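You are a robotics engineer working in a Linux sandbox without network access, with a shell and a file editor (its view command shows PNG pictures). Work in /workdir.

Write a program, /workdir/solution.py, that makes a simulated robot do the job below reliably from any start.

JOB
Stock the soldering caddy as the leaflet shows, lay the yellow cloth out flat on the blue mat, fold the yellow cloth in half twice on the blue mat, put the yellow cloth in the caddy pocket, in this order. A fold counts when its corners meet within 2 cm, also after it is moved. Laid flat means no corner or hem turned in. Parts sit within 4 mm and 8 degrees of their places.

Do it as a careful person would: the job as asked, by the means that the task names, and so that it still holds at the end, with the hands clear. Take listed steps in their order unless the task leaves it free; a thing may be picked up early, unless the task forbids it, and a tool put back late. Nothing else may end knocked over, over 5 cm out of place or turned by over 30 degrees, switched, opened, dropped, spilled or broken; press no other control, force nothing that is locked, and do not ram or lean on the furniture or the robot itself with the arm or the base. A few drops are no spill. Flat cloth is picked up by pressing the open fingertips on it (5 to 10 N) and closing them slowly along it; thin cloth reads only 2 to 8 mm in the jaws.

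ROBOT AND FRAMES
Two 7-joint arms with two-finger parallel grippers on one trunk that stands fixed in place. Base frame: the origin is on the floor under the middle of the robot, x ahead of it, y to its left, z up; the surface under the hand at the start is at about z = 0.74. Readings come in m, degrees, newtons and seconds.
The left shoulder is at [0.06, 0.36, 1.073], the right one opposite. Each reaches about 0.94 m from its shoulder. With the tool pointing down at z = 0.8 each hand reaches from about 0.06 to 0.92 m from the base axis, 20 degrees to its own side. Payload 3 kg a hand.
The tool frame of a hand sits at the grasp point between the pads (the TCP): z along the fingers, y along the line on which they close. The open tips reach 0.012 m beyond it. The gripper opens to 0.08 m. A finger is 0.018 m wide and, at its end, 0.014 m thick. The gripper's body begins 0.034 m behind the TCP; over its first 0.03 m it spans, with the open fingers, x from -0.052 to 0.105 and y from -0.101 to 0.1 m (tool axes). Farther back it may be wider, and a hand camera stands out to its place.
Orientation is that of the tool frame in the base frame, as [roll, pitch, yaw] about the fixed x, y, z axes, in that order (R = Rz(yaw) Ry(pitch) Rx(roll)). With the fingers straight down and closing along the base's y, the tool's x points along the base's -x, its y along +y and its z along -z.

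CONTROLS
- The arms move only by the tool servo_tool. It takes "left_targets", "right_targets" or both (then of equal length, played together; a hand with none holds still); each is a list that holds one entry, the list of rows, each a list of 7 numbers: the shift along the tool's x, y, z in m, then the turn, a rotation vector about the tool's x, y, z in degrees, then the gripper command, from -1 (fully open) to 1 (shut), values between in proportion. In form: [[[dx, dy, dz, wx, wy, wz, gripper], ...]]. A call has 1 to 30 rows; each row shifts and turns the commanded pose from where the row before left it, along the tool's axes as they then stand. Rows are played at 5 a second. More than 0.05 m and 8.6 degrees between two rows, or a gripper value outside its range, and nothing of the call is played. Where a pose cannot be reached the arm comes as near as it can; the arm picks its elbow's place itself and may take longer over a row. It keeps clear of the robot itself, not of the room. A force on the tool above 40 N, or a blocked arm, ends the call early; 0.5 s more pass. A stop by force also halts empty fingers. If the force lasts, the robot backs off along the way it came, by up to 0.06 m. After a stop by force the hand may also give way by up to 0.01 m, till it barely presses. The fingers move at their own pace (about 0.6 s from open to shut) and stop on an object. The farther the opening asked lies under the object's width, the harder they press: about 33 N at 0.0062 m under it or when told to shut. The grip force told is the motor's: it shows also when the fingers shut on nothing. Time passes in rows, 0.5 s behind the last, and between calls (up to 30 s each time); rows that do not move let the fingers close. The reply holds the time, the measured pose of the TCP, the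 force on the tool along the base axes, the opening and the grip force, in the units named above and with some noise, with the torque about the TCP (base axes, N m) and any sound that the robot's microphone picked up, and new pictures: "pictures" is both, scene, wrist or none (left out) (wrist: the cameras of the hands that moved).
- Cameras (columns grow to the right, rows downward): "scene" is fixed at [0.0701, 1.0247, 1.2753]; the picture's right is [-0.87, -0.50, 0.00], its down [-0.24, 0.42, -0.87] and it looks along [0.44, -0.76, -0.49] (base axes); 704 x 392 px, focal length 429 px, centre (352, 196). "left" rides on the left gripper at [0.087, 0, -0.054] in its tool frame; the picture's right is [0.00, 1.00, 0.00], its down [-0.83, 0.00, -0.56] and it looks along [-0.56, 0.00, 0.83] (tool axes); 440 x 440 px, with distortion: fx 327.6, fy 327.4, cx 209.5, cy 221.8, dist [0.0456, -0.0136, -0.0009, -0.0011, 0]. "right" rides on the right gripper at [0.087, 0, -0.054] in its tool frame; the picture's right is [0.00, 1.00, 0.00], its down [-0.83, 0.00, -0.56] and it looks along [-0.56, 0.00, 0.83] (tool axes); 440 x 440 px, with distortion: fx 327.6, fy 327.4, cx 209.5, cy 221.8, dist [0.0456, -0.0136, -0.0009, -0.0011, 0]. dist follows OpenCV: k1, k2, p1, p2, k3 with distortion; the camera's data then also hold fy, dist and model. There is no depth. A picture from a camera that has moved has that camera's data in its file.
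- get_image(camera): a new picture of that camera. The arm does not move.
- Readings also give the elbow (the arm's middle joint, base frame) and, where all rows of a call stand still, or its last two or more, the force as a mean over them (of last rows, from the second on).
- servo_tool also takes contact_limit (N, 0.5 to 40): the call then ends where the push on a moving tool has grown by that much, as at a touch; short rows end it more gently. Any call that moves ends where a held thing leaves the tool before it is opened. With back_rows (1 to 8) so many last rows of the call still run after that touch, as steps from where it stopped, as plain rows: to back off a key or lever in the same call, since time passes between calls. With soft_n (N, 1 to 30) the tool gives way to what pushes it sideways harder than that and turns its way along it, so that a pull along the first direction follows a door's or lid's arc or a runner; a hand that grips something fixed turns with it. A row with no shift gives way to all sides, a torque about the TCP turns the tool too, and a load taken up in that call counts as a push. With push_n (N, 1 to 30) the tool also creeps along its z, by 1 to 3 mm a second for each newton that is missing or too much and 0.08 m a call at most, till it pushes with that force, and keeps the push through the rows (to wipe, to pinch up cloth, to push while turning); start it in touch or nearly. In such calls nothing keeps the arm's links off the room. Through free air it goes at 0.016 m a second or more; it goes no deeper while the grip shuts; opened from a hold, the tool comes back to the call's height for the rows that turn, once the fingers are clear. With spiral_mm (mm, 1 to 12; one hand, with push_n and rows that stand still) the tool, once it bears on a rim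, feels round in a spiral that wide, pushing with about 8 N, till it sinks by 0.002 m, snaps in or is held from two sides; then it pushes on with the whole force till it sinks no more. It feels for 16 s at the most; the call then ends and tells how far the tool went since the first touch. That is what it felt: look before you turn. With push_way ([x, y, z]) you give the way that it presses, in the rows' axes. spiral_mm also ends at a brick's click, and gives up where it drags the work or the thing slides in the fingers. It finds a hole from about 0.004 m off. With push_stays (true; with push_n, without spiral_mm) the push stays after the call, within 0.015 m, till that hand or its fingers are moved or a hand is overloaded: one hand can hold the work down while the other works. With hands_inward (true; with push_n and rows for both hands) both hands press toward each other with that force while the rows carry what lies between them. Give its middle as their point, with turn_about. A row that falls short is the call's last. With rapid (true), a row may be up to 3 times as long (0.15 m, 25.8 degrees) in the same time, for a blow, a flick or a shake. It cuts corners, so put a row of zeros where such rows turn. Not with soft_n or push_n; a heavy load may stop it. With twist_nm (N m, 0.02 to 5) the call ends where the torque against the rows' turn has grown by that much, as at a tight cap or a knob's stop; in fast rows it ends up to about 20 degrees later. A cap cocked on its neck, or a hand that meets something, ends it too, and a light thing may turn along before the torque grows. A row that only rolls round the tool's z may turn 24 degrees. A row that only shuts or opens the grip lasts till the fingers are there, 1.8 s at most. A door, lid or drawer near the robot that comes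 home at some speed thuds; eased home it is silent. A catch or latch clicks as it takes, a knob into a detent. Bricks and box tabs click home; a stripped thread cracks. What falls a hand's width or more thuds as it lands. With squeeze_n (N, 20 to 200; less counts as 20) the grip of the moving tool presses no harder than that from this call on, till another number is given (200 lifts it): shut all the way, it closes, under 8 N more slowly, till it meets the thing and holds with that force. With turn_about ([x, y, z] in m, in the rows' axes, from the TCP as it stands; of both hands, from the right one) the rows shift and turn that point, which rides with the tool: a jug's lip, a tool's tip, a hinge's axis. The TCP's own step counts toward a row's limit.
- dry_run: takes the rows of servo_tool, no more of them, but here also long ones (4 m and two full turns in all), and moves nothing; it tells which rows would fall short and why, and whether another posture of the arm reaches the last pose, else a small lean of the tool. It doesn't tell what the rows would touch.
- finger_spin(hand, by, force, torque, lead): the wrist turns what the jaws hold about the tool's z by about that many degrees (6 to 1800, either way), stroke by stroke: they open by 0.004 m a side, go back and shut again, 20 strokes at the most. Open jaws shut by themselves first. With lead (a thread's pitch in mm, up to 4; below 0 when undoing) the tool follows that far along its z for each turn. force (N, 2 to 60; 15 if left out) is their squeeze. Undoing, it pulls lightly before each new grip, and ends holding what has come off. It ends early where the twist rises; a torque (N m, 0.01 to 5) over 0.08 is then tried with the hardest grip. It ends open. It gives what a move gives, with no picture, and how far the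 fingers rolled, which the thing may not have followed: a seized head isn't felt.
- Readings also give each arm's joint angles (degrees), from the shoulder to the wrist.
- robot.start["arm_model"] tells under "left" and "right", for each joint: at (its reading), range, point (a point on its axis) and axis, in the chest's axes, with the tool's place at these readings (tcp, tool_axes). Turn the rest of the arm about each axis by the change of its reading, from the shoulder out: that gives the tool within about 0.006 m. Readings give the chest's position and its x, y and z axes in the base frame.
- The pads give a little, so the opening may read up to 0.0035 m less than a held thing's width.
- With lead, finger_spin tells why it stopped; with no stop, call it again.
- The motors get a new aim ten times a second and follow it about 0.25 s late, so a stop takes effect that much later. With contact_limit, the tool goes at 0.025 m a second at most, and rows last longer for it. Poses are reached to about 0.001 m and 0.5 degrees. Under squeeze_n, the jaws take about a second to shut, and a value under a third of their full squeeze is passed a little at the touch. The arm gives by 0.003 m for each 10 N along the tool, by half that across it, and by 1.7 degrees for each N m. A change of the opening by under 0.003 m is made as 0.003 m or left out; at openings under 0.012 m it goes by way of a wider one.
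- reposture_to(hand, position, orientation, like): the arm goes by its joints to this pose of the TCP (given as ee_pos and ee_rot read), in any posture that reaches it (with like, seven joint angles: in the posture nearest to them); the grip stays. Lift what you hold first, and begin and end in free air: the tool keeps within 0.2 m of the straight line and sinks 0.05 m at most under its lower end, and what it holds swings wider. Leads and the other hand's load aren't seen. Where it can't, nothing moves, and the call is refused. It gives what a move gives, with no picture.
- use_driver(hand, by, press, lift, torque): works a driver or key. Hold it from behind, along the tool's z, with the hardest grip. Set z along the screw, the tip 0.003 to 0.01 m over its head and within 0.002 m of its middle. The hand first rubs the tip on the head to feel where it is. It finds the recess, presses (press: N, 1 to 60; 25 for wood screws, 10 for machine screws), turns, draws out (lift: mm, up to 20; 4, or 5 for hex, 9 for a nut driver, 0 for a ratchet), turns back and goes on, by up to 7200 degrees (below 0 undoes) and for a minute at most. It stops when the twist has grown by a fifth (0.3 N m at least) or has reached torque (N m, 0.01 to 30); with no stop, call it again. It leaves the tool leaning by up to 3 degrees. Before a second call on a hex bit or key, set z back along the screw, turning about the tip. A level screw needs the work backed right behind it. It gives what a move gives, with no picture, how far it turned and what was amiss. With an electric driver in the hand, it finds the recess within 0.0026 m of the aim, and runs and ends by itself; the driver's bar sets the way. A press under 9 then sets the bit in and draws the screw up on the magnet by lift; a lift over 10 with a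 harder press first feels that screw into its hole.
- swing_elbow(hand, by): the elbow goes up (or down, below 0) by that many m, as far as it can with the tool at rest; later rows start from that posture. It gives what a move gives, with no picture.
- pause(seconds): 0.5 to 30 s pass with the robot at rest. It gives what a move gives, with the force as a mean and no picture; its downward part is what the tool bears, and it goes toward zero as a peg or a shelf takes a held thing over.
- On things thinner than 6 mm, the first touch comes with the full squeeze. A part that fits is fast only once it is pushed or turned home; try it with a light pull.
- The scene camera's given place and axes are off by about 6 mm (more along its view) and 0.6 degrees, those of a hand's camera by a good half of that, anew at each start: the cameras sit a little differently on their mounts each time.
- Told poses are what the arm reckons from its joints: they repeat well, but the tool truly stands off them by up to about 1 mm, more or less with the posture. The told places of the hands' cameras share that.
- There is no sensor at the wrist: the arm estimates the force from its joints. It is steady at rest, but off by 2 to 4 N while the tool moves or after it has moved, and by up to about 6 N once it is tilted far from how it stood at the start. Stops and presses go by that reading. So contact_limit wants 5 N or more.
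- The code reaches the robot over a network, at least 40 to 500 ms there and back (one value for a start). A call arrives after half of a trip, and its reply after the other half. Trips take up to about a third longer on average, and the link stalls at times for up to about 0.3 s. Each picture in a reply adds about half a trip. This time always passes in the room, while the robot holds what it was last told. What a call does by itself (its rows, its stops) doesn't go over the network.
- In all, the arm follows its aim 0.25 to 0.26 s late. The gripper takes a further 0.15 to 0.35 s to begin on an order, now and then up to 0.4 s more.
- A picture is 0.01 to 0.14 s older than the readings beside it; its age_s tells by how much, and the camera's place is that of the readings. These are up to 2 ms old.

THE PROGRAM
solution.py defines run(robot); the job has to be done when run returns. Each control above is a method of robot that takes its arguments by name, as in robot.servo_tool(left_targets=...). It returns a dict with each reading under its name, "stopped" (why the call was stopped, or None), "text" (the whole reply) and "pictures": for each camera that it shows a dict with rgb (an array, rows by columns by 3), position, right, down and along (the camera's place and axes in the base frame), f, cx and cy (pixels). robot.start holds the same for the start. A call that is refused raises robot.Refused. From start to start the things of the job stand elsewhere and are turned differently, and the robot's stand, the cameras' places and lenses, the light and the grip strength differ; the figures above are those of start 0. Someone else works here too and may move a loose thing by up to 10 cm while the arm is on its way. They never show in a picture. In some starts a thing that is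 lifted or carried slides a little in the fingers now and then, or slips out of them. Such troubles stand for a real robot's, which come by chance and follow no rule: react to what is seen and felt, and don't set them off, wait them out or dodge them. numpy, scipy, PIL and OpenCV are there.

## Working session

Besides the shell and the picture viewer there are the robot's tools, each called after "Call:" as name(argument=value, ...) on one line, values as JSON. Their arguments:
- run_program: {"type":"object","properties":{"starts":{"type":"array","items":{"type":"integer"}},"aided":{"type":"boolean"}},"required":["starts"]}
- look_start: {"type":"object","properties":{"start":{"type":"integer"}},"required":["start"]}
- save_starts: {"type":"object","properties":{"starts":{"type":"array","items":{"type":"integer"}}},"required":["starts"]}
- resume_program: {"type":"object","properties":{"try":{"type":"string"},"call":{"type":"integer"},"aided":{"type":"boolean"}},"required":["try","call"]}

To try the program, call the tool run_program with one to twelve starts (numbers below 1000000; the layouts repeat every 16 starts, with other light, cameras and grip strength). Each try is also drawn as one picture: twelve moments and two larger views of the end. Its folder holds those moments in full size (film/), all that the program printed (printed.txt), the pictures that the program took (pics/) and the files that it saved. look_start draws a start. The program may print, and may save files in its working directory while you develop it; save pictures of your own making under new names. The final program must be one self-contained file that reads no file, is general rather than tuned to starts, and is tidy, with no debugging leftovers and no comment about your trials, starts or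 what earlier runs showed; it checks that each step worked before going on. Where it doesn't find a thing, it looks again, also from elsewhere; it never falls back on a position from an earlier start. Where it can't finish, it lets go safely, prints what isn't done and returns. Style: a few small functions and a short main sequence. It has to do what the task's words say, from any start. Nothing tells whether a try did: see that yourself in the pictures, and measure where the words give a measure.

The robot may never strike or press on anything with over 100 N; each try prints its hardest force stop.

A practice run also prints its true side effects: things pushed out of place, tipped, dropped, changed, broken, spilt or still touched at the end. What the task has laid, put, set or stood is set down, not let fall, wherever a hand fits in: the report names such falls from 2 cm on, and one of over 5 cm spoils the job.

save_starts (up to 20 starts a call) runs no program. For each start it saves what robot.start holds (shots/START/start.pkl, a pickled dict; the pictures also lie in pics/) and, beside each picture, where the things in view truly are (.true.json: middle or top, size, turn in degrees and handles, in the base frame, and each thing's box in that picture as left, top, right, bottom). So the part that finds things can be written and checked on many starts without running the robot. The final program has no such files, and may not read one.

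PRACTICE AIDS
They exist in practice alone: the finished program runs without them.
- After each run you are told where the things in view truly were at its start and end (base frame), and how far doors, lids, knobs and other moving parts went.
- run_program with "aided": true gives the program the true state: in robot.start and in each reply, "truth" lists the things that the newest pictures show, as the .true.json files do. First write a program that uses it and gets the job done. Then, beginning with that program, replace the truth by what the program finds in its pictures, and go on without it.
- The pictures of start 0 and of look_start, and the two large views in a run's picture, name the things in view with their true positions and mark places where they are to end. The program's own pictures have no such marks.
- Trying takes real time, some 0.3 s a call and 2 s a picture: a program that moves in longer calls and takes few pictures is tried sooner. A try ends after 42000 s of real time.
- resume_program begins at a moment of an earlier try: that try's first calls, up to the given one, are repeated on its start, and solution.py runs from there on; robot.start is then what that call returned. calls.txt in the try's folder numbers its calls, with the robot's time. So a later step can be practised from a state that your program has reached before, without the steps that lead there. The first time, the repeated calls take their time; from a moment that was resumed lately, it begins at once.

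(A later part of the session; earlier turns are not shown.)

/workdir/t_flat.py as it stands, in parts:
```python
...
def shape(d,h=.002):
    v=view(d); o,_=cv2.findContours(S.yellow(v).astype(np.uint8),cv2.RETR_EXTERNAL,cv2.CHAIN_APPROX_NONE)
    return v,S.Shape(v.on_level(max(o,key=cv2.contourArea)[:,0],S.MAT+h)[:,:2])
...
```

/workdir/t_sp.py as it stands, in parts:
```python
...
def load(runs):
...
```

```bash
cd /workdir && cat src/a_core.py; cat src/e_shape.py; cat exp/watch.py exp/dbg.py
```

```text
import contextlib
import functools
import itertools

import cv2
import numpy as np
from scipy import ndimage
from scipy.optimize import least_squares
from scipy.spatial import ConvexHull
from scipy.spatial.transform import Rotation

HANDS = ("left", "right")
SHOULDER = {"left": np.array([0.06, 0.36, 1.073]), "right": np.array([0.06, -0.36, 1.073])}
LENS = np.array([0.087, 0.0, -0.054])
UP = np.array([0.0, 0.0, 1.0])
DOWN = np.diag([-1.0, 1.0, -1.0])
MAT = 0.74


class Unfinished(Exception):
    """The job can't be taken any further."""


class Snagged(Exception):
    """The arms did not get through with the cloth."""


# ---------------------------------------------------------------- geometry

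def unit(v):
    return np.asarray(v, float) / max(np.linalg.norm(v), 1e-12)


def norm(v):
    return np.linalg.norm(v, axis=-1)


def turn(axis, degrees):
    return Rotation.from_rotvec(unit(axis) * degrees, degrees=True).as_matrix()


def swing(a, b):
    """The least turn that takes one unit vector to another."""
    return turn(np.cross(a, b), np.degrees(np.arctan2(norm(np.cross(a, b)), a @ b)))


def heading(v):
    return np.degrees(np.arctan2(v[1], v[0]))


def toward(degrees):
    return np.array([np.cos(np.radians(degrees)), np.sin(np.radians(degrees))])


def across(v):
    """The level vector a quarter turn to the left of v."""
    return np.array([-v[1], v[0]])


def nearest(angle, to, period=360):
    return to + (angle - to + period / 2) % period - period / 2


def above(xy, height):
    return np.array([xy[0], xy[1], MAT + height])


def compose(a, b):
    """A pose given in the axes of another; a pose is a place and axes."""
    return a[0] + a[1] @ b[0], a[1] @ b[1]


def inverse(pose):
    return -pose[0] @ pose[1], pose[1].T


def shifted(pose, x):
    return pose[0] + x[:3], Rotation.from_rotvec(x[3:]).as_matrix() @ pose[1]


def placed(points, pose):
    return pose[0] + points @ pose[1].T


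def raised(pose, by):
    return pose[0] + UP * by, pose[1]


def angle_between(R, S):
    return np.degrees(Rotation.from_matrix(S.T @ R).magnitude())


def tool(yaw=0.0, pitch=0.0):
    """Fingers down and turned by yaw; a pitch above 0 swings the tips to the camera's side."""
    return turn(UP, yaw) @ turn([0, 1, 0], pitch) @ DOWN


def leaned(R, way, degrees):
    """R with the fingertips swung toward a level direction."""
    return turn([way[1], -way[0], 0], degrees) @ R


def easy_yaw(hand, p):
    """The yaw at which the last wrist joint is in the middle of its range."""
    return heading(p[:2] - SHOULDER[hand][:2]) + (-45 if hand == "left" else 45)


def reach_left(hand, p, R=DOWN):
    """How far inside the arm's reach a pose lies (below 0: outside)."""
    wrist = p - 0.21 * R[:, 2] - SHOULDER[hand]
    return min(0.718 - np.hypot(norm(wrist[:2]) - 0.088, wrist[2]), norm(wrist[:2]) - 0.315)


def in_reach(hand, p, R):
    """The pose, leaned as little as the arm needs to get there."""
    out = unit(p[:2] - SHOULDER[hand][:2])
    tries = (leaned(R, out, lean) for lean in sorted(range(-40, 42, 2), key=abs))
    return p, next((S for S in tries if reach_left(hand, p, S) > 0.004), R)


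def tip_depth(R, opening):
    """How far the fingertips reach below the TCP."""
    return abs(R[2]) @ [0.009, opening / 2 + 0.014, 0.012]


def box(low, high):
    return np.array(list(itertools.product(*zip(low, high))), float)


def circle(radius, z):
    return np.c_[toward(np.arange(0, 360, 10)).T * radius, np.full(36, z)]


def fingers(opening):
    """The corners of both fingers in the tool's axes."""
    side = [(0, 0.012), (0.014, 0.012), (0.027, -0.016), (0.027, -0.034), (0, -0.034)]
    return np.array([[(x, s * (opening / 2 + y), z) for y, z in side for x in (-0.01, 0.01)] for s in (1, -1)])


PALM = [box((-0.023, -0.102, -0.045), (0.023, 0.102, -0.034)), box((-0.03, -0.102, -0.11), (0.03, 0.102, -0.045)),
        box((-0.052, -0.017, -0.088), (0, 0.017, -0.046)), box((0, -0.016, -0.085), (0.116, 0.016, -0.048)),
        np.r_[circle(0.05, -0.27)[::3], circle(0.05, -0.1)[::3]]]


def forearm(hand, p, R):
    """Where the elbow and the wrist are when the elbow is up."""
    shoulder, z = SHOULDER[hand], R[:, 2]
    top = p - 0.21 * z
    wrist = top - 0.088 * unit(top - shoulder - (top - shoulder) @ z * z)
    way, far = unit(wrist - shoulder), norm(wrist - shoulder)
    part = (far ** 2 + 0.327 ** 2 - 0.393 ** 2) / (2 * far)
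    return shoulder + part * way + np.sqrt(max(0.327 ** 2 - part ** 2, 0)) * unit(UP - way[2] * way), wrist


def wrist_bend(hand, p, R):
    """The angle between forearm and tool; the wrist flails where it is small."""
    elbow, wrist = forearm(hand, p, R)
    return np.degrees(np.arccos(unit(wrist - elbow) @ R[:, 2]))


def arm_balls(hand, p, R):
    """Balls (middles, radii) that cover the forearm and the hand."""
    body = np.array([[0, 0, -0.21], [0, 0, -0.15], [0, 0.07, -0.07], [0, -0.07, -0.07], [-0.02, 0, -0.07], [0.095, 0, -0.067]])
    return np.r_[np.linspace(*forearm(hand, p, R), 7), placed(body, (p, R))], np.array([0.06] * 8 + [0.05, 0.032, 0.032, 0.032, 0.022])


def arms_apart(left, right):
    """The clearance between the arms at two poses."""
    (a, r), (b, s) = arm_balls("left", *left), arm_balls("right", *right)
    return (norm(a[:, None] - b) - r[:, None] - s).min()


# ---------------------------------------------------------------- moving

def split(hand, p, R):
    """A pose as place, lean and yaw, in which straight paths stay clear of the wrist's limits."""
    axis = np.cross(-UP, R[:, 2])
    lean = unit(axis) * np.degrees(np.arctan2(norm(axis), -R[2, 2]))
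    flat = Rotation.from_rotvec(-lean, degrees=True).as_matrix() @ R @ DOWN
    return np.r_[p, lean[:2], nearest(heading(flat[:, 0]), easy_yaw(hand, p))]


def join(a):
    return a[:3], Rotation.from_rotvec([a[3], a[4], 0], degrees=True).as_matrix() @ tool(a[5])


class Rig:
    """The robot, moved by poses in the base frame."""

    def __init__(self, robot):
        self.robot, self.now = robot, robot.start
        self.opening = {hand: min(self.width(hand), 0.08) for hand in HANDS}
        self.mount = {hand: np.zeros(6) for hand in HANDS}
        self.keep_off = lambda p, R: p

    def pose(self, hand):
        angles = self.now[hand + "_ee_rot"]
        return np.array(self.now[hand + "_ee_pos"]), Rotation.from_euler("xyz", angles, degrees=True).as_matrix()

    def width(self, hand):
        return self.now[hand + "_grip_width"]

    def view(self, hand):
        reply = self.robot.get_image(camera=hand)
        note_truth(reply)  #DEV
        p, R = self.pose(hand)
        return View(reply["pictures"][hand], self.mount[hand], p + fingers(self.width(hand)) @ R.T)

    def rows(self, hand, track):
        (p, R), rows = self.pose(hand), []
        for q, S, opening in track:
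            spin = Rotation.from_matrix(R.T @ S).as_rotvec(degrees=True)
            rows.append([float(v) for v in (*R.T @ (q - p), *spin, np.clip(1 - opening / 0.04, -1, 1))])
            p, R = q, S
        return [rows]

    def rows_done(self, tracks):
        """How far a call for both hands got; it ends at a row that falls short."""
        off = sum(np.array([norm(p - self.pose(h)[0]) + angle_between(R, self.pose(h)[1]) / 1000 for p, R, _ in track[:30]])
                  for h, track in tracks.items())
        if off[-1] > 0.012: log("  ENDED", self.now["t"], len(off) - np.argmin(off[::-1]), len(off), off.min())  #DEV
        return len(off) - (np.argmin(off[::-1]) if off[-1] > 0.012 else 0)

    def play(self, tracks, **options):
        """Plays one (place, axes, opening) per row and hand; tells why it was stopped, if it was."""
        shortfalls = 0
        while any(tracks.values()):
            tracks = self.steps(tracks, 0.249, 8)
            self.now = self.robot.servo_tool(**{h + "_targets": self.rows(h, track[:30]) for h, track in tracks.items()}, **options)
            done = self.rows_done(tracks) if len(tracks) > 1 and not self.now["stopped"] and "push_n" not in options else 30
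            shortfalls += 1 if done < min(len(next(iter(tracks.values()))), 30) else 0.3
            self.opening.update({h: track[:done][-1][2] for h, track in tracks.items()})
            tracks = {h: track[done:] for h, track in tracks.items()}
            note_truth(self.now)  #DEV
            if self.now["stopped"]: log("  STOP", self.now["t"], self.now["stopped"][:90])  #DEV
            if self.now["stopped"] or shortfalls > 3.5:
                return self.now["stopped"] or "the arms fell short"

    def steps(self, ways, speed, degrees=7):
        """Rows through each hand's goals (place, axes or None[, opening]), the hands keeping step."""
        at = {h: np.r_[split(h, *self.pose(h)), self.opening[h]] for h in ways}
        tracks = {h: [] for h in ways}
        for goals in zip(*ways.values()):
            to = {h: np.r_[np.r_[g[0], at[h][3:6]] if g[1] is None else split(h, *g[:2]), g[2] if g[2:] else at[h][6]]
                  for h, g in zip(ways, goals)}
            steps = max(max(norm((to[h] - at[h])[:3]) * 5 / speed, norm((to[h] - at[h])[3:6]) / degrees - 0.01, 1) for h in ways)
            for s, h in itertools.product(np.linspace(0, 1, int(np.ceil(steps)) + 1)[1:], ways):
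                a = at[h] + s * (to[h] - at[h])
                tracks[h].append((*join(a), a[6]))
            at = to
        return tracks

    def tracks(self, ways, speed):
        """The steps through the goals, bent round what is in the way."""
        return self.steps({h: [(self.keep_off(p, R), R, opening) for p, R, opening in track]
                           for h, track in self.steps(ways, speed).items()}, 0.245)

    def move(self, ways, speed=0.2, **options):
        return self.play(self.tracks(ways, speed), **options)

    def is_at(self, hand, p, R, gap=0.003, degrees=1.5):
        q, S = self.pose(hand)
        return norm(q - p) < gap and angle_between(R, S) < degrees

    def go(self, ways, speed=0.24):
        """Moves through free air and makes up for what fell short; tells whether the hands got there."""
        ends = {h: [track[-1]] for h, track in self.tracks(ways, speed).items()}
        for attempt in range(3):
            if self.move(ends if attempt else ways, speed):
                return False
            if all(self.is_at(h, *ends[h][0][:2]) for h in ends):
                return True
            log("  SHORT", self.now["t"], {h: np.round(split(h, *self.pose(h)) - split(h, *ends[h][0][:2]), 3).tolist() for h in ends})  #DEV
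        return False

    def can_reach(self, ways):
        """Whether the arms get through the goals, each other and their own limits counted."""
        tracks = {h: track[(len(track) - 1) % 4::4] for h, track in self.tracks(ways, 0.24).items()}
        try:
            text = self.robot.dry_run(**{h + "_targets": self.rows(h, track[-30:]) for h, track in tracks.items()})["text"]
        except self.robot.Refused:
            return False
        if "every row is in reach" not in text: log("  dry", text[:400].replace("\n", " "))  #DEV
        return "every row is in reach" in text

    def unwind(self, hand, goal=None):
        """Brings an elbow that has swung aside back up, or a stuck arm to its goal; the hand must be in free air."""
        angles, (p, R) = self.now[hand + "_joint angles"], goal or self.pose(hand)
        if abs(angles[2]) < 25 and (abs(angles[4]) < 25 or R[2, 2] > -0.95) and self.is_at(hand, p, R, 0.02, 8):
            return
        side, out = 1 if hand == "right" else -1, heading(p[:2] - SHOULDER[hand][:2])
        like = [side * out, 0, 0, 120, 0, 60, side * (out - split(hand, p, R)[5])]
        with contextlib.suppress(self.robot.Refused):
            self.now = self.robot.reposture_to(hand=hand, position=p.tolist(), like=[float(a) for a in like],
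                                               orientation=Rotation.from_matrix(R).as_euler("xyz", degrees=True).tolist())
            log("  unwind", hand, angles, self.now[hand + "_joint angles"])  #DEV

    def travel(self, hand, p, R):
        """Takes the empty hand to a pose high over the bench, keeping it off its shoulder."""
        here, out = self.pose(hand)[0], self.pose(hand)[0] - SHOULDER[hand]
        clear = here + np.r_[unit(out[:2]) * max(0.42 - norm(out[:2]), 0), max(MAT + 0.16 - here[2], 0)]
        self.go({hand: [(clear, None)] * bool(norm(clear - here) > 0.01) + [(p, R, 0.08)]})
        self.unwind(hand, (p, R))

    def lift(self, hands, height):
        """Takes the hands straight up to at least this height over the mat."""
        self.move({h: [(np.maximum(self.pose(h)[0], [-9, -9, MAT + height]), None)] for h in hands})


# ---------------------------------------------------------------- the cloth: its shape

SIDE = 0.295
STEP = 0.002


class Shape:
    """The cloth's outline on the mat as seen from an eye, counterclockwise in even steps, with its tips."""

    def __init__(self, points, eye):
        ring = np.r_[points, points[:1]]
        along = np.r_[0, np.cumsum(norm(np.diff(ring, axis=0)))]
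        ring = np.stack([np.interp(np.arange(0, along[-1], STEP), along, c) for c in ring.T], 1)
        area = cv2.contourArea(ring.astype(np.float32), oriented=True)
        self.ring = ndimage.gaussian_filter1d(ring if area > 0 else ring[::-1], 0.7, axis=0, mode="wrap")
        self.area, self.middle, self.eye = abs(area), ring.mean(0), eye
        back, ahead = (np.roll(self.ring, k, 0) - self.ring for k in (12, -12))
        angle = (heading(back.T) - heading(ahead.T)) % 360
        self.tips = list(np.nonzero((angle == ndimage.minimum_filter1d(angle, 21, mode="wrap")) & (angle < 140))[0])

    def __getitem__(self, index):
        return self.ring[index % len(self.ring)]

    def between(self, i, j):
        return self[np.arange(i, j + np.sign(j - i), np.sign(j - i))]

    def line(self, i, j):
        """A point of the outline between two indices, and the outward normal there."""
        points = self.between(min(i, j), max(i, j))
        half = len(points) // 2
        return points.mean(0), -across(unit(points[-half:].mean(0) - points[:half].mean(0)))

    def waviness(self, i, j):
        points = self.between(i, j)
        return abs((points - points[0]) @ across(unit(points[-1] - points[0]))).max()

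    def corner(self, i):
        """Where the hems at a tip would meet, and how much (0 to 1) the tip looks like a flat corner."""
        (a, m), (b, n) = self.line(i - 28, i - 7), self.line(i + 7, i + 28)
        if abs(m @ n) > 0.8:
            return self[i], 0.0
        meet = np.linalg.solve([m, n], [a @ m, b @ n])
        missing = norm(self.between(i - 8, i + 8) - meet).min()
        wavy = sum(self.waviness(i + 2 * s, i + 55 * s) for s in (-1, 1))
        return meet, np.exp(-(m @ n / 0.33) ** 2 - (missing / 0.012) ** 2 - (wavy / 0.028) ** 2)

    def frame(self, u):
        """The rectangle that the hems lie on: its middle, its direction nearest to u, and its size along and across that."""
        def misfit(x):
            return (abs((self.ring - x[:2]) @ np.c_[toward(x[2]), across(toward(x[2]))]) - x[3:] / 2).max(1)

        angle = nearest(cv2.minAreaRect(np.float32(self.ring * 1000))[2], heading(u), 90)
        x = np.r_[self.middle, angle, np.ptp(self.ring @ np.c_[toward(angle), across(toward(angle))], axis=0) - 0.005]
        for scale in (0.004, 0.0015):
            x = least_squares(misfit, x, loss="cauchy", f_scale=scale, x_scale=[1, 1, 400, 1, 1]).x
        return x[:2], toward(x[2]), x[3:]

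    def corners(self, u):
        """Where the hems near each corner would meet, in the order of corners_of."""
        middle, u, size = self.frame(u)
        axes, found = np.c_[u, across(u)], []
        for corner in (corners_of(middle, u, *size) - middle) @ axes:
            inside = (corner - (self.ring - middle) @ axes) * np.sign(corner)
            hems = [inside[(abs(inside[:, 1 - k] - 0.04) < 0.027) & (inside[:, k] < 0.03), k] for k in (0, 1)]
            found.append(middle + axes @ (corner - np.sign(corner) * [np.percentile(np.r_[hem, 0.03], 30) for hem in hems]))
        return np.array(found)

    def missing(self, corners):
        return np.array([norm(self.ring - corner).min() for corner in corners])

    def ends(self, corners):
        """The points of the outline that lie farthest toward the corners."""
        return self.ring[np.argmax(self.ring @ (corners - self.middle).T, 0)]

    def shortfalls(self, corners):
        """How much the left, the far, the right and the near hem lack."""
        return SIDE - norm(self.ends(corners) - np.roll(self.ends(corners), -1, 0))

    def flaw(self):
        """How much (m) a hem or a corner lacks at worst, if the cloth is to lie flat."""
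        middle, u, size = self.frame(toward(0))
        missing = self.missing(self.corners(u))
        dent = (size / 2 - abs((self.ring - middle) @ np.c_[u, across(u)])).min(1).max()
        log("  flat?", round(self.area / SIDE ** 2, 3), size, np.round(missing, 3), dent)  #DEV
        return max(*missing, *abs(size - SIDE), 0.75 * dent, (1 - self.area / SIDE ** 2) * 0.22)

    def mismatch(self, u, deep, wide):
        """By how much (m) layers stand out at worst, if the cloth is to be folded to this size; a lack counts for less."""
        corners = self.corners(u)
        excess = norm(corners - np.roll(corners, -1, 0)) - [deep, wide, deep, wide]
        log("  folded?", (excess * 1000).round(1), "missing", (self.missing(corners) * 1000).round(), round(self.area / deep / wide, 3))  #DEV
        return max(excess.max(), -excess.min() / 3, self.missing(corners).max() / 3, (1 - self.area / deep / wide) / 25)

    def is_folded(self):
        return self.area < 0.6 * SIDE ** 2 and self.area > 0.85 * np.prod(cv2.minAreaRect(np.float32(self.ring))[1])

    def edge(self, start, way):
        """Where the outline lies from a place in the cloth, going one way."""
        ahead = (abs((self.ring - start) @ across(way)) < 0.035) & ((self.ring - start) @ way > 0)
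        return start + way * np.percentile((self.ring[ahead] - start) @ way, 40)


def corners_of(middle, u, deep, wide):
    """Near left, far left, far right and near right."""
    return np.array([middle + u * deep / 2 * a + across(u) * wide / 2 * b for a, b in ((-1, 1), (1, 1), (1, -1), (-1, -1))])


def park(rig, bench, hand):
    left_rest = above(np.maximum(bench.corner + [0.18, 0.42], [0.5, 0]), 0.28), tool(-60)
    rig.travel(hand, *(RIGHT_REST if hand == "right" else left_rest))


def camera_over(middle, height):
    """The right hand's pose for a look at a place, from as nearly above it as the arm reaches."""
    out = unit(middle - SHOULDER["right"][:2])
    for pitch in range(28, -1, -4):
        pose = camera_at(above(middle - out * height * np.tan(np.radians(28 - pitch)), height), max(heading(out), 20), pitch)
        if reach_left("right", *pose) > 0.01:
            break
    return pose


def look_at_cloth(rig, bench, middle=None, height=0.002):
    """The cloth's shape, seen from above a place or over the whole free strip, failing that from elsewhere."""
    rig.lift(HANDS, 0.1)
    park(rig, bench, "left")
    wide = [camera_at(above(bench.corner + [0.075, y], 0.47), 0, 10) for y in (-0.2, 0.1, -0.35)]
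    for pose in wide if middle is None else [camera_over(middle, 0.37 if height > 0.002 else 0.41)] + wide:
        rig.travel("right", *pose)
        view = bench.note(rig.view("right"))
        cl("state" if middle is None else "close")  #DEV
        outlines, _ = cv2.findContours(yellow(view).astype(np.uint8), cv2.RETR_EXTERNAL, cv2.CHAIN_APPROX_NONE)
        if any(cv2.contourArea(outline) > 1500 for outline in outlines):
            return Shape(view.on_level(max(outlines, key=cv2.contourArea)[:, 0], MAT + height)[:, :2], view.at)
    raise Unfinished("the cloth was not found")


def corner_heights(rig, bench, shape, corners):
    """How high the corners stand: as far up their lines of sight from above as a low view across the cloth shows yellow."""
    ends, ups, heights = shape.ends(corners), np.arange(0, 0.04, 0.0005), np.zeros(4)
    for hand, other, pair in (("left", "right", [2, 3]), ("right", "left", [0, 1])):
        way = unit(corners[pair].mean(0) - shape.middle)
        park(rig, bench, other)
        rig.travel(hand, *in_reach(hand, *camera_at(above(shape.middle - way * 0.13, 0.14), heading(way), -24)))
        view = rig.view(hand)
        keep("low", view, shape, corners, pair)  #DEV
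        for i in pair:
            foot = above(ends[i] + unit(shape.middle - ends[i]) * 0.002, 0.002)
            sight = foot + np.outer(ups, (shape.eye - foot) / (shape.eye - foot)[2])
            seen = np.r_[0, ups[sample(yellow(view), view.pixels(sight)) > 0.5], 1]
            heights[i] = seen[np.argmax(np.diff(seen) > 0.004)]
    return heights
KEPT=[]; _WAS={}
import pickle as _pk
_look,_heights,_note=look_at_cloth,corner_heights,note_truth
def note_truth(reply):
    _note(reply)
    for t in reply.get('truth') or []:
        if t['name']!='yellow cloth' and 'centre' in t and WATCH[0]:
            c=np.array(t['centre']); d=norm(c-_WAS.setdefault(t['name'],c))
            if d>.003: log('MOVED',t['name'],round(d*1000),'t',reply.get('t')); _WAS[t['name']]=c
WATCH=[0]
def keep(tag,view,shape,corners,pair):
    KEPT.append(0)
    _pk.dump(dict(tag=tag,shot=view.shot,at=view.at,R=view.R,fingers=view.fingers,ring=shape.ring,eye=shape.eye,middle=shape.middle,corners=corners,pair=pair,true=true() if 'yellow cloth' in TRUTH else None),open('keep%03d.pkl'%len(KEPT),'wb'))
def peek(rig,bench,shape,u):
    c=shape.corners(u); out=unit(c[1]-SHOULDER['right'][:2]); keep('top',rig.view('right'),shape,c,[1])
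    rig.travel('right',*in_reach('right',*camera_at(above(c[1]-out*.05,.2),max(heading(out),20),22))); keep('peek',rig.view('right'),shape,c,[1]); log('PEEK',len(KEPT))
def corner_heights(rig,bench,shape,corners):
    h=_heights(rig,bench,shape,corners); t=true(); z=np.array([t[np.argmin(norm(t[:,:2]-c)),2]-MAT for c in corners])
    log('HEIGHTS',len(KEPT),(h*1000).round().astype(int),'true',(z*1000).round().astype(int),'t',rig.now['t']); return h
def look_at_cloth(rig,bench,middle=None,height=.002):
    if middle is None and (rig.now['t']>T_END or _time.time()-_T0>WALL): raise Unfinished('time')
    return _look(rig,bench,middle,height)
def run(robot):
    import traceback
    rig=Rig(robot); note_truth(robot.start); bench=meet_bench(rig)
    log('SETUP',START,(bench.caddy[0].round(4).tolist(),rig.mount['left'].round(4).tolist(),rig.mount['right'].round(4).tolist()))
    if not STOCK:
        for p in bench.parts: p.pose=bench.seat(p,90)
    for step in (stock,stow_cloth)[not STOCK:]:
        WATCH[0]=step is stow_cloth
        try: step(rig,bench); print(step.__name__,'done',rig.now['t'])
        except Unfinished as why: print('UNFINISHED',why); clear_hands(rig)
        except Exception: log(traceback.format_exc()); print('CRASH',step.__name__); clear_hands(rig)
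        say(rig,'END '+step.__name__)
import time as _time, os as _os
_T0=_time.time()
_LOG=open('log.txt','w')
try: START=int(_os.getcwd().split('start')[-1])
except Exception: START=0
VAR=START//16
TRUTH={}
def log(*a):
    print(*[np.round(x,4).tolist() if isinstance(x,(np.ndarray,np.floating,float)) else x for x in a],file=_LOG,flush=True)
def note_truth(reply):
    for t in reply.get('truth') or []: TRUTH[t['name']]=t
def say(rig, tag, hands=HANDS):
    n=rig.now
    log(tag, 't',n['t'], 'real %.0f'%(_time.time()-_T0), *[f"| {h[0]} {n[h+'_ee_pos']} F {n[h+'_ft_force']} w {n[h+'_grip_width']}" for h in hands])
def cl(tag):
    c=TRUTH.get('yellow cloth')
    if c: log(tag,c['own_corners'],'open',c['lies_open'],'top',c['top_z'],{k:v for k,v in c.items() if k not in ('name','centre','corners','own_corners','lies_open','top_z','box')} or '')
TN={'mask bottle':'solder mask bottle','tinner pot':'tip tinner pot','paste jar':'solder paste jar'}
def tell(part, text):
    t=TRUTH.get(TN.get(part.name,part.name))
    if not part.pose: return log('  ',part.name,text,'NOT FOUND',t and t['centre'])
    log('  ',part.name,text,'at',part.pose[0].round(3),'tilt %.0f'%part.tilt(),*(['err',((part.pose[0]-t['centre'])*1000).round(1),'true tilt',t['tilt']] if t else []))
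def true(): return np.array(TRUTH['yellow cloth']['own_corners'])
def gaps(tag):
    if 'yellow cloth' not in TRUTH: return
    c=true(); t=TRUTH['yellow cloth']; log(tag,'gaps',(np.sort([norm(c[i]-c[j]) for i in range(4) for j in range(i)])*1000).round().astype(int),'xy',(c[:,:2]*1000).round().astype(int),'z',((c[:,2]-MAT)*1000).round().astype(int),'top',round((t['top_z']-MAT)*1000),'open',t['lies_open'])
def aimed(grips):
    if 'yellow cloth' not in TRUTH: return
    c=true()[:,:2]; v=unit(grips[0].point-grips[1].point); u=-across(v); q=(c-grips[0].point)@np.c_[u,v]; o=np.argsort(-q[:,1])
    log('AIM off',np.round([-1000*q[o[:2],0].mean(),-1000*q[o[2:],0].mean()],1),'len',np.round(1000*abs(q[o[::2],0]-q[o[1::2],0])),'z',((true()[o,2]-MAT)*1000).round(),'w',grips[0].wide,'open',TRUTH['yellow cloth']['lies_open'])
```

```bash
cd /workdir && cat t_pl4.py; echo ------; cat t_pl5.py; echo -----; cat t_states.py; echo ----; cat t_sp.py
```

```text
# candidate pairs of tips, labelled by truth
from off import *
import pickle,itertools
S.log=lambda *a:None
D=pickle.load(open('v/states.pkl','rb')); X=[]
for run,d in D.items():
    b=S.Bench(d['caddy'],S.leaflet_parts(),[wview(pics('runs/048_start736','left')[1])]); b.free=d['free'].copy()
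    for p in b.parts: p.pose=b.seat(p,90)
    ter=S.Terrain(b,b.solids(),10)
    for n,r in enumerate(d['rows']):
        sh=S.Shape(r['pts'],r['eye']); c=r['c'][:,:2]
        if r['open']>.87: continue
        looks={i:sh.corner(i)[1] for i in sh.tips}; tc={i:(S.norm(c-sh[i]).argmin(),S.norm(c-sh[i]).min()) for i in sh.tips}
        r['tips']=[(looks[i],tc[i][1],S.norm(sh[i]-sh.middle)) for i in sh.tips]
        for i,j in itertools.permutations(sh.tips,2):
            k=(j-i)%len(sh.ring); L=S.norm(sh[i]-sh[j])
            if not(60<k<200 and .2<L<.33): continue
            pl=S.beside(sh,i,1),S.beside(sh,i+k,-1); best=None
            for hands in (S.HANDS,S.HANDS[::-1]):
                ap=pl[0][0]-pl[1][0]; g=sorted((S.Pinch(h,*p,ap*s) for h,p,s in zip(hands,pl,(-1,1))),key=lambda g:g.hand); line=S.nearest(S.heading(g[0].end-g[1].end),80)
                if -5<line<182: best=(line,min(x.margin(ter) for x in g),S.elbow_room(g),min(x.stretch() for x in g),all(x.normal@S.toward(line-90)>0 for x in g),np.array([x.point for x in g]))
            true=max(tc[i][1],tc[j][1])<.025 and (tc[i][0]-tc[j][0])%2==1
            X.append(dict(run=run,n=n,true=true,li=looks[i],lj=looks[j],L=L,wav=sh.waviness(i,i+k),arc=k*.002,area=sh.area/S.SIDE**2,best=best,open=r['open'],chosen=best is not None and r['plan'] is not None and abs(best[5]-r['plan']).max()<.02,swept=r['plan'] is None))
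pickle.dump((X,[t for d in D.values() for r in d['rows'] for t in r.get('tips',[])]),open('v/pairs.pkl','wb'))
------
import pickle,numpy as np
X,T=pickle.load(open('v/pairs.pkl','rb')); T=np.array(T)
for a,b in((0,.02),(.02,.1),(.1,.3),(.3,.5),(.5,.7),(.7,1.1)):
    m=(T[:,0]>=a)&(T[:,0]<b); print('look',a,b,m.sum(),'true %.2f'%np.mean(T[m,1]<.025))
print(len(X),sum(x['true'] for x in X),len({(x['run'],x['n']) for x in X}))
Y=[x for x in X if x['true']]
F=[x for x in Y if x['best']]
print('true pairs',len(Y),'line ok',len(F))
for a,b in((-5,15),(15,45),(45,135),(135,182)):
  for far in (True,False):
    G=[x for x in F if a<=x['best'][0]<b and x['best'][4]==far]
    if G: print(' line',a,b,'far',far,'n',len(G),'feasible',sum(x['best'][1]>0 and x['best'][2]>.075 for x in G),'nearly',sum(x['best'][1]>-.008 and x['best'][2]>.06 for x in G),'chosen',sum(x['chosen'] for x in G),'swept',sum(x['swept'] for x in G),'stretch',np.percentile([x['best'][3] for x in G],[10,50,90]).round(2))
A=np.array([[x['li'],x['lj'],x['L'],x['wav'],x['arc']/x['L'],x['area'],x['true']] for x in X])
w=A[:,0]+A[:,1]+(.2+A[:,0]*A[:,1])*np.exp(-((A[:,2]-.29)/.02)**2)-8*A[:,3]; ok=(A[:,2]>.235)&(A[:,2]<.315)
for a,b in((-1,.3),(.3,.6),(.6,1),(1,1.4),(1.4,1.8),(1.8,2.2),(2.2,4)):
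    m=ok&(w>=a)&(w<b); print('worth',a,b,m.sum(),'true %.2f'%A[m,6].mean())
for a,b in((.2,.235),(.235,.255),(.255,.27),(.27,.28),(.28,.29),(.29,.3),(.3,.31),(.31,.33)):
    m=(A[:,2]>=a)&(A[:,2]<b); print('L',a,b,m.sum(),'true %.2f'%A[m,6].mean(), 'straight',(m&(A[:,3]<.012)).sum(),'true %.2f'%A[m&(A[:,3]<.012),6].mean())
-----
# dataset of wide looks (shape, true corners) and terrains per try -> v/states.pkl
from off import *
import re,pickle
S.log=lambda *a:None
D={}
for run in sorted(glob.glob('runs/048_*')+glob.glob('runs/049_*')+glob.glob('runs/050_*')):
    s=int(run.split('start')[1]); T=open(run+'/log.txt').read(); st=T.split('\nstate')[1:]
    cad,ml,mr=eval(re.search(r'SETUP \d+ (.*)',T)[1]); c=(np.array(cad),np.eye(3)); b0=c[0][:2]-[.185,.285]
    fs=[f for f in pics(run)[1:] if (v:=view(f)).R[2,2]<-.85 and abs(v.at[2]-1.21)<.008 and abs(v.at[1]-b0[1]+.2)<.02 and abs(v.at[0]-b0[0]-.075)<.02] if 0 else None
    fs=[]
    for f in pics(run)[1:]:
        j=json.load(open(f[:-3]+'json')); p=np.array(j['position'])
        if j['along'][2]<-.85 and abs(p[2]-1.21)<.008 and abs(p[1]-b0[1]+.2)<.02 and abs(p[0]-b0[0]-.075)<.02: fs.append(f)
    if len(fs)!=len(st): print(run,len(fs),len(st))
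    num=lambda f:int(os.path.basename(f).split('_')[0])
    b=S.Bench(c,S.leaflet_parts(),[wview(pics('runs/048_start736','left')[1])]); b.grey=np.array([90.,90,90])
    for f in pics(run,'left')[1:8]+pics(run)[1:4]+fs[:3]:
        if json.load(open(f[:-3]+'json'))['position'][2]>1.0: v=wview(f); b.free|=S.sample((S.blue(v)|S.yellow(v))&~v.covered_by(v.fingers,3),v.pixels(b.grid))>.5
    rows=[]
    for l,f in list(zip(st,fs))[1:]:
        v=wview(f,mount=np.array(mr)); o,_=cv2.findContours(S.yellow(v).astype(np.uint8),cv2.RETR_EXTERNAL,cv2.CHAIN_APPROX_NONE)
        if not o or max(map(cv2.contourArea,o))<1500: continue
        g=re.search(r'  plan \S+ \w+ (\[\[.*\]\])',l)
        rows.append(dict(f=f,pts=v.on_level(max(o,key=cv2.contourArea)[:,0],.742)[:,:2],eye=v.at,c=np.array(eval(l[:l.index(' open')])),open=float(l.split('open ')[1].split()[0]),plan=np.array(eval(g[1])) if g else None,mount=mr))
    D[run]=dict(caddy=c,free=b.free,rows=rows)
pickle.dump(D,open('v/states.pkl','wb')); print(sum(len(d['rows']) for d in D.values()))
----
# spreads by true-corner features: t_sp.py RUNS
import sys,re,glob,numpy as np
def load(runs):
  R=[]
  for run in runs:
   for f in sorted(glob.glob(f'runs/{run}_start*/log.txt')):
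    op=None
    for l in open(f):
        if l.startswith(('state','close')):
            b=float(l.split('open ')[1].split()[0]); c=np.array(eval(l[5:l.index(' open')]))
            if op and 'kind' in op: op['to']=b; op['c2']=c; R.append(op)
            op={'from':b,'f':f[5:17],'stop':0,'c':c,'force':0}
        elif op is None: continue
        elif l.startswith('  plan'):
            op['worth']=float(l.split()[1]); op['kind']='P'; op['lead']=l.split()[2]; g=op['g']=np.array(eval(re.search(r'\[\[.*\]\]',l)[0]))
            d=np.linalg.norm(g[:,None]-op['c'][None,:,:2],axis=2); op['i']=d.argmin(1); op['d']=d.min(1); op['adj']=(op['i'][0]-op['i'][1])%2==1; op['span']=np.linalg.norm(g[0]-g[1]); op['line']=np.degrees(np.arctan2(*(g[0]-g[1])[::-1]))
        elif l.startswith('  sweep'): op['kind']='SW'; op['g']=np.array(eval(re.search(r'\[.*\]',l)[0])); op['d']=np.linalg.norm(op['g']-op['c'][:,:2],axis=1).min()
        elif l.startswith('pinched') and 'w' not in op:
            op['w']=[float(x)*1000 for x in re.findall(r' w ([0-9.]+)',l)]; m=re.search(r'stretch \[(.*?)\]',l); op['st']=min(map(float,m[1].split())) if m else np.nan
        elif l.startswith('tightened'): op['t']=[float(l.split()[1]),float(l.split()[3])]
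        elif 'laid flipped' in l: op['flip']='True' in l
        elif l.startswith('  STOP') and 'changed by as much' not in l:
            op['stop']+=1; op['force']+='left the tool' not in l
        elif l.startswith('AIM'): op=None
  return R
def show(t,S):
    if S: print('%-34s n%3d  from %.2f to %.2f  q %s  >=.87: %2d >=.96: %d'%(t,len(S),np.mean([o['from'] for o in S]),np.mean([o['to'] for o in S]),np.percentile([o['to'] for o in S],[10,25,50,75,90]).round(2),sum(o['to']>=.87 for o in S),sum(o['to']>=.96 for o in S)))
if __name__=='__main__':
  R=load(sys.argv[1:]); P=[o for o in R if o['kind']=='P' and 'flip' in o]
  for fl in (True,False):
    S=[o for o in P if o['flip']==fl]; print('flip',fl)
    T=[o for o in S if o['adj'] and o['d'].max()<.03 and o['span']>.2]
    for a,b in((0,.6),(.6,.85),(.85,1.1)): show(f' both adj from {a}-{b}',[o for o in T if a<=o['from']<b])
    show(' both diag',[o for o in S if not o['adj'] and o['d'].max()<.03])
    for k,h in enumerate(('left','right')):
        U=[o for o in S if o['d'][k]<.03 and o['d'][1-k]>=.03]
        for a,b in((.03,.05),(.05,.08),(.08,1)): show(f' {h} corner, other {a}-{b}',[o for o in U if a<=o['d'][1-k]<b])
    show(' none',[o for o in S if o['d'].min()>=.03])
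  for a,b in((-.3,-.15),(-.15,-.1),(-.1,-.05),(-.05,0),(0,.05),(.05,1)):
    S=[o for o in R if 'st' in o and a<=o['st']<b]; print('stretch',a,b,len(S),'force stops',sum(o['force']>0 for o in S))
```

```bash
cd /workdir && cat > t_pl6.py <<'E'
import pickle,numpy as np
from scipy.optimize import minimize
X,T=pickle.load(open('v/pairs.pkl','rb'))
A=np.array([[x['li'],x['lj'],x['L'],x['wav'],x['arc']/x['L'],x['area'],x['true']] for x in X if .235<x['L']<.305]); y=A[:,6]; print(len(A),y.mean())
def fit(name,F):
    F=np.c_[np.ones(len(A)),np.array(F).T]; nll=lambda w:np.mean(np.logaddexp(0,F@w)-y*(F@w))
    r=minimize(nll,np.zeros(F.shape[1])); p=1/(1+np.exp(-F@r.x)); print(name,'%.3f'%r.fun,r.x.round(2),[(int(m.sum()),round(y[m].mean(),2)) for a in (0,.2,.4,.6,.8) if (m:=(p>=a)&(p<a+.2)).any()])
li,lj,L,wav,arc,ar=A[:,:6].T
fit('null',[li*0])
fit('old',[li+lj+(.2+li*lj)*np.exp(-((L-.29)/.02)**2)-8*wav])
for c in (.275,.28,.285): fit('L %.3f'%c,[li+lj,abs(L-c)*10,wav*10])
fit('sqrt',[li**.5+lj**.5,abs(L-.28)*10,wav*10])
fit('area',[li+lj,abs(L-.28)*10,wav*10,ar])
fit('arc',[li+lj,abs(L-.28)*10,wav*10,abs(arc*L-.295)*10])
fit('arc2',[li+lj,abs(L-.28)*10,np.minimum(wav,.03)*10,ar,np.maximum(L-.29,0)*10])
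fit('arc3',[li**.5+lj**.5,abs(L-.28)*10,np.minimum(wav,.03)*10,np.maximum(L-.29,0)*10])
E
python3 t_pl6.py; cat t_plan3.py | head -40
```

```text
1333 0.3570892723180795
null 0.652 [-0.59  0.  ] [(1333, np.float64(0.36))]
old 0.567 [-1.32  1.22] [(328, np.float64(0.16)), (560, np.float64(0.27)), (259, np.float64(0.57)), (143, np.float64(0.66)), (43, np.float64(0.77))]
L 0.275 0.516 [ 0.54  0.68 -2.05 -4.44] [(467, np.float64(0.1)), (294, np.float64(0.31)), (292, np.float64(0.46)), (268, np.float64(0.75)), (12, np.float64(0.67))]
L 0.280 0.520 [ 0.3   0.71 -0.54 -4.42] [(455, np.float64(0.1)), (303, np.float64(0.28)), (305, np.float64(0.51)), (263, np.float64(0.7)), (7, np.float64(0.57))]
L 0.285 0.520 [ 0.07  0.76  0.51 -4.38] [(446, np.float64(0.09)), (320, np.float64(0.27)), (294, np.float64(0.55)), (265, np.float64(0.69)), (8, np.float64(0.25))]
sqrt 0.521 [ 0.16  0.67 -0.59 -4.48] [(456, np.float64(0.1)), (294, np.float64(0.29)), (309, np.float64(0.5)), (274, np.float64(0.7))]
area 0.513 [-0.64  0.5  -0.43 -4.09  1.75] [(473, np.float64(0.09)), (293, np.float64(0.31)), (262, np.float64(0.5)), (292, np.float64(0.69)), (13, np.float64(0.85))]
arc 0.503 [ 0.48  0.71 -0.3  -2.71 -3.03] [(441, np.float64(0.07)), (288, np.float64(0.26)), (338, np.float64(0.5)), (255, np.float64(0.73)), (11, np.float64(0.91))]
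arc2 0.503 [ -0.61   0.5   -0.18  -7.08   2.46 -38.92] [(505, np.float64(0.11)), (324, np.float64(0.29)), (195, np.float64(0.53)), (226, np.float64(0.68)), (83, np.float64(0.86))]
arc3 0.516 [  0.67   0.72  -0.4   -8.23 -35.97] [(438, np.float64(0.12)), (416, np.float64(0.27)), (181, np.float64(0.57)), (229, np.float64(0.7)), (69, np.float64(0.72))]
# offline: plan the whole stocking for all layouts (+ random moves) with a mock rig. args: seed0 layouts...
from t_find import *
poses={int(r[-3:])%16:q for r,q in pickle.load(open('v/poses.pkl','rb')).items()}
class Rb:
    class Refused(Exception): pass
    def __init__(s): s.start=pickle.load(open('/workdir/shots/0/start.pkl','rb'))
    def dry_run(s,**k): return {'text':'every row is in reach'}
S.log=lambda *a: LOG.append(' '.join(str(np.round(x,3).tolist() if isinstance(x,np.ndarray) else x) for x in a))
seed=int(sys.argv[1])
for L in map(int,sys.argv[2:]):
    LOG=[]; rng=np.random.default_rng(seed*100+L); T=start_truth(L); parts=S.leaflet_parts(); bc=T['caddy board']['centre']
    c=(np.array([bc[0],bc[1]+.035,.772]),np.eye(3)); rig=S.Rig(Rb()); b=S.Bench.__new__(S.Bench); b.caddy,b.parts=c,parts
    b.grid=np.mgrid[-0.36:0.46:S.CELL,-0.8:0.66:S.CELL,0:1][...,0].transpose(1,2,0)+S.above(c[0],0)
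    b.free=(b.grid[...,0]<bc[0]+.2)|(b.grid[...,1]>bc[1]+.23)
    for i,p in enumerate(parts):
        if L in poses: p.pose=poses[L][i]
        else:
            t=T[TN.get(p.name,p.name)]; R=S.turn(S.UP,t['yaw'])@S.turn([1,0,0],t['tilt']); p.pose=(np.array(t['centre']),R)
        if p.tilt()>135 or 45<p.tilt() and rng.random()<.5 and seed: p.pose=(p.pose[0],p.pose[1]@S.turn([0,1,0],180))
    note=''
    if seed:
        p=parts[rng.integers(8)]; ter=S.Terrain(b,b.solids([p]))
        for k in range(200):
            R=S.turn(S.UP,rng.uniform(0,360))@(S.turn([1,0,0],90) if rng.random()<.6 else np.eye(3))
            q=S.above(p.pose[0][:2]+rng.uniform(-.1,.1,2),p.depth(R)); on=abs(q[0]-bc[0])<.135 and q[1]<bc[1]+.25; q[2]+=.01*on
            if q[0]>bc[0]-.18 and q[0]<bc[0]+.24 and ter.room(S.skin(p.at((q+S.UP*.001,R)),.005)).min()>.003: p.pose=(q,R); note='%s at %s tilt %.0f'%(p.name,(q-c[0]).round(2),p.tilt()); break
    out=[]; aside=[]; t0=time.time()
    for p in parts: p.views=[1]
    def shift(rig,b,who,seat):
        plan=S.plan_shift(rig,b,who,seat)
        if not plan: out.append('('+who.name[:4]+')'); return None
        who.pose=plan[3]; who.views=[]; who.seated=S.norm(plan[3][0]-b.seat(who,0)[0])<.001
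        out.append(who.name[:4]+('!' if who.seated else '^' if who.tilt()<2 else '_')+('' if seat else '*')+('T' if plan[2]-plan[1]<.01 else '')); return True
    S.shift=shift; S.say=lambda *a: None
    for it in range(22):
        if not S.advance(rig,b,aside): break
    print(L,'OK ' if all(p.seated for p in parts) else 'BAD',' '.join(out),'%.0fs'%(time.time()-t0),note,flush=True)
    if len(sys.argv)==3: print('\n'.join(l for l in LOG))
```

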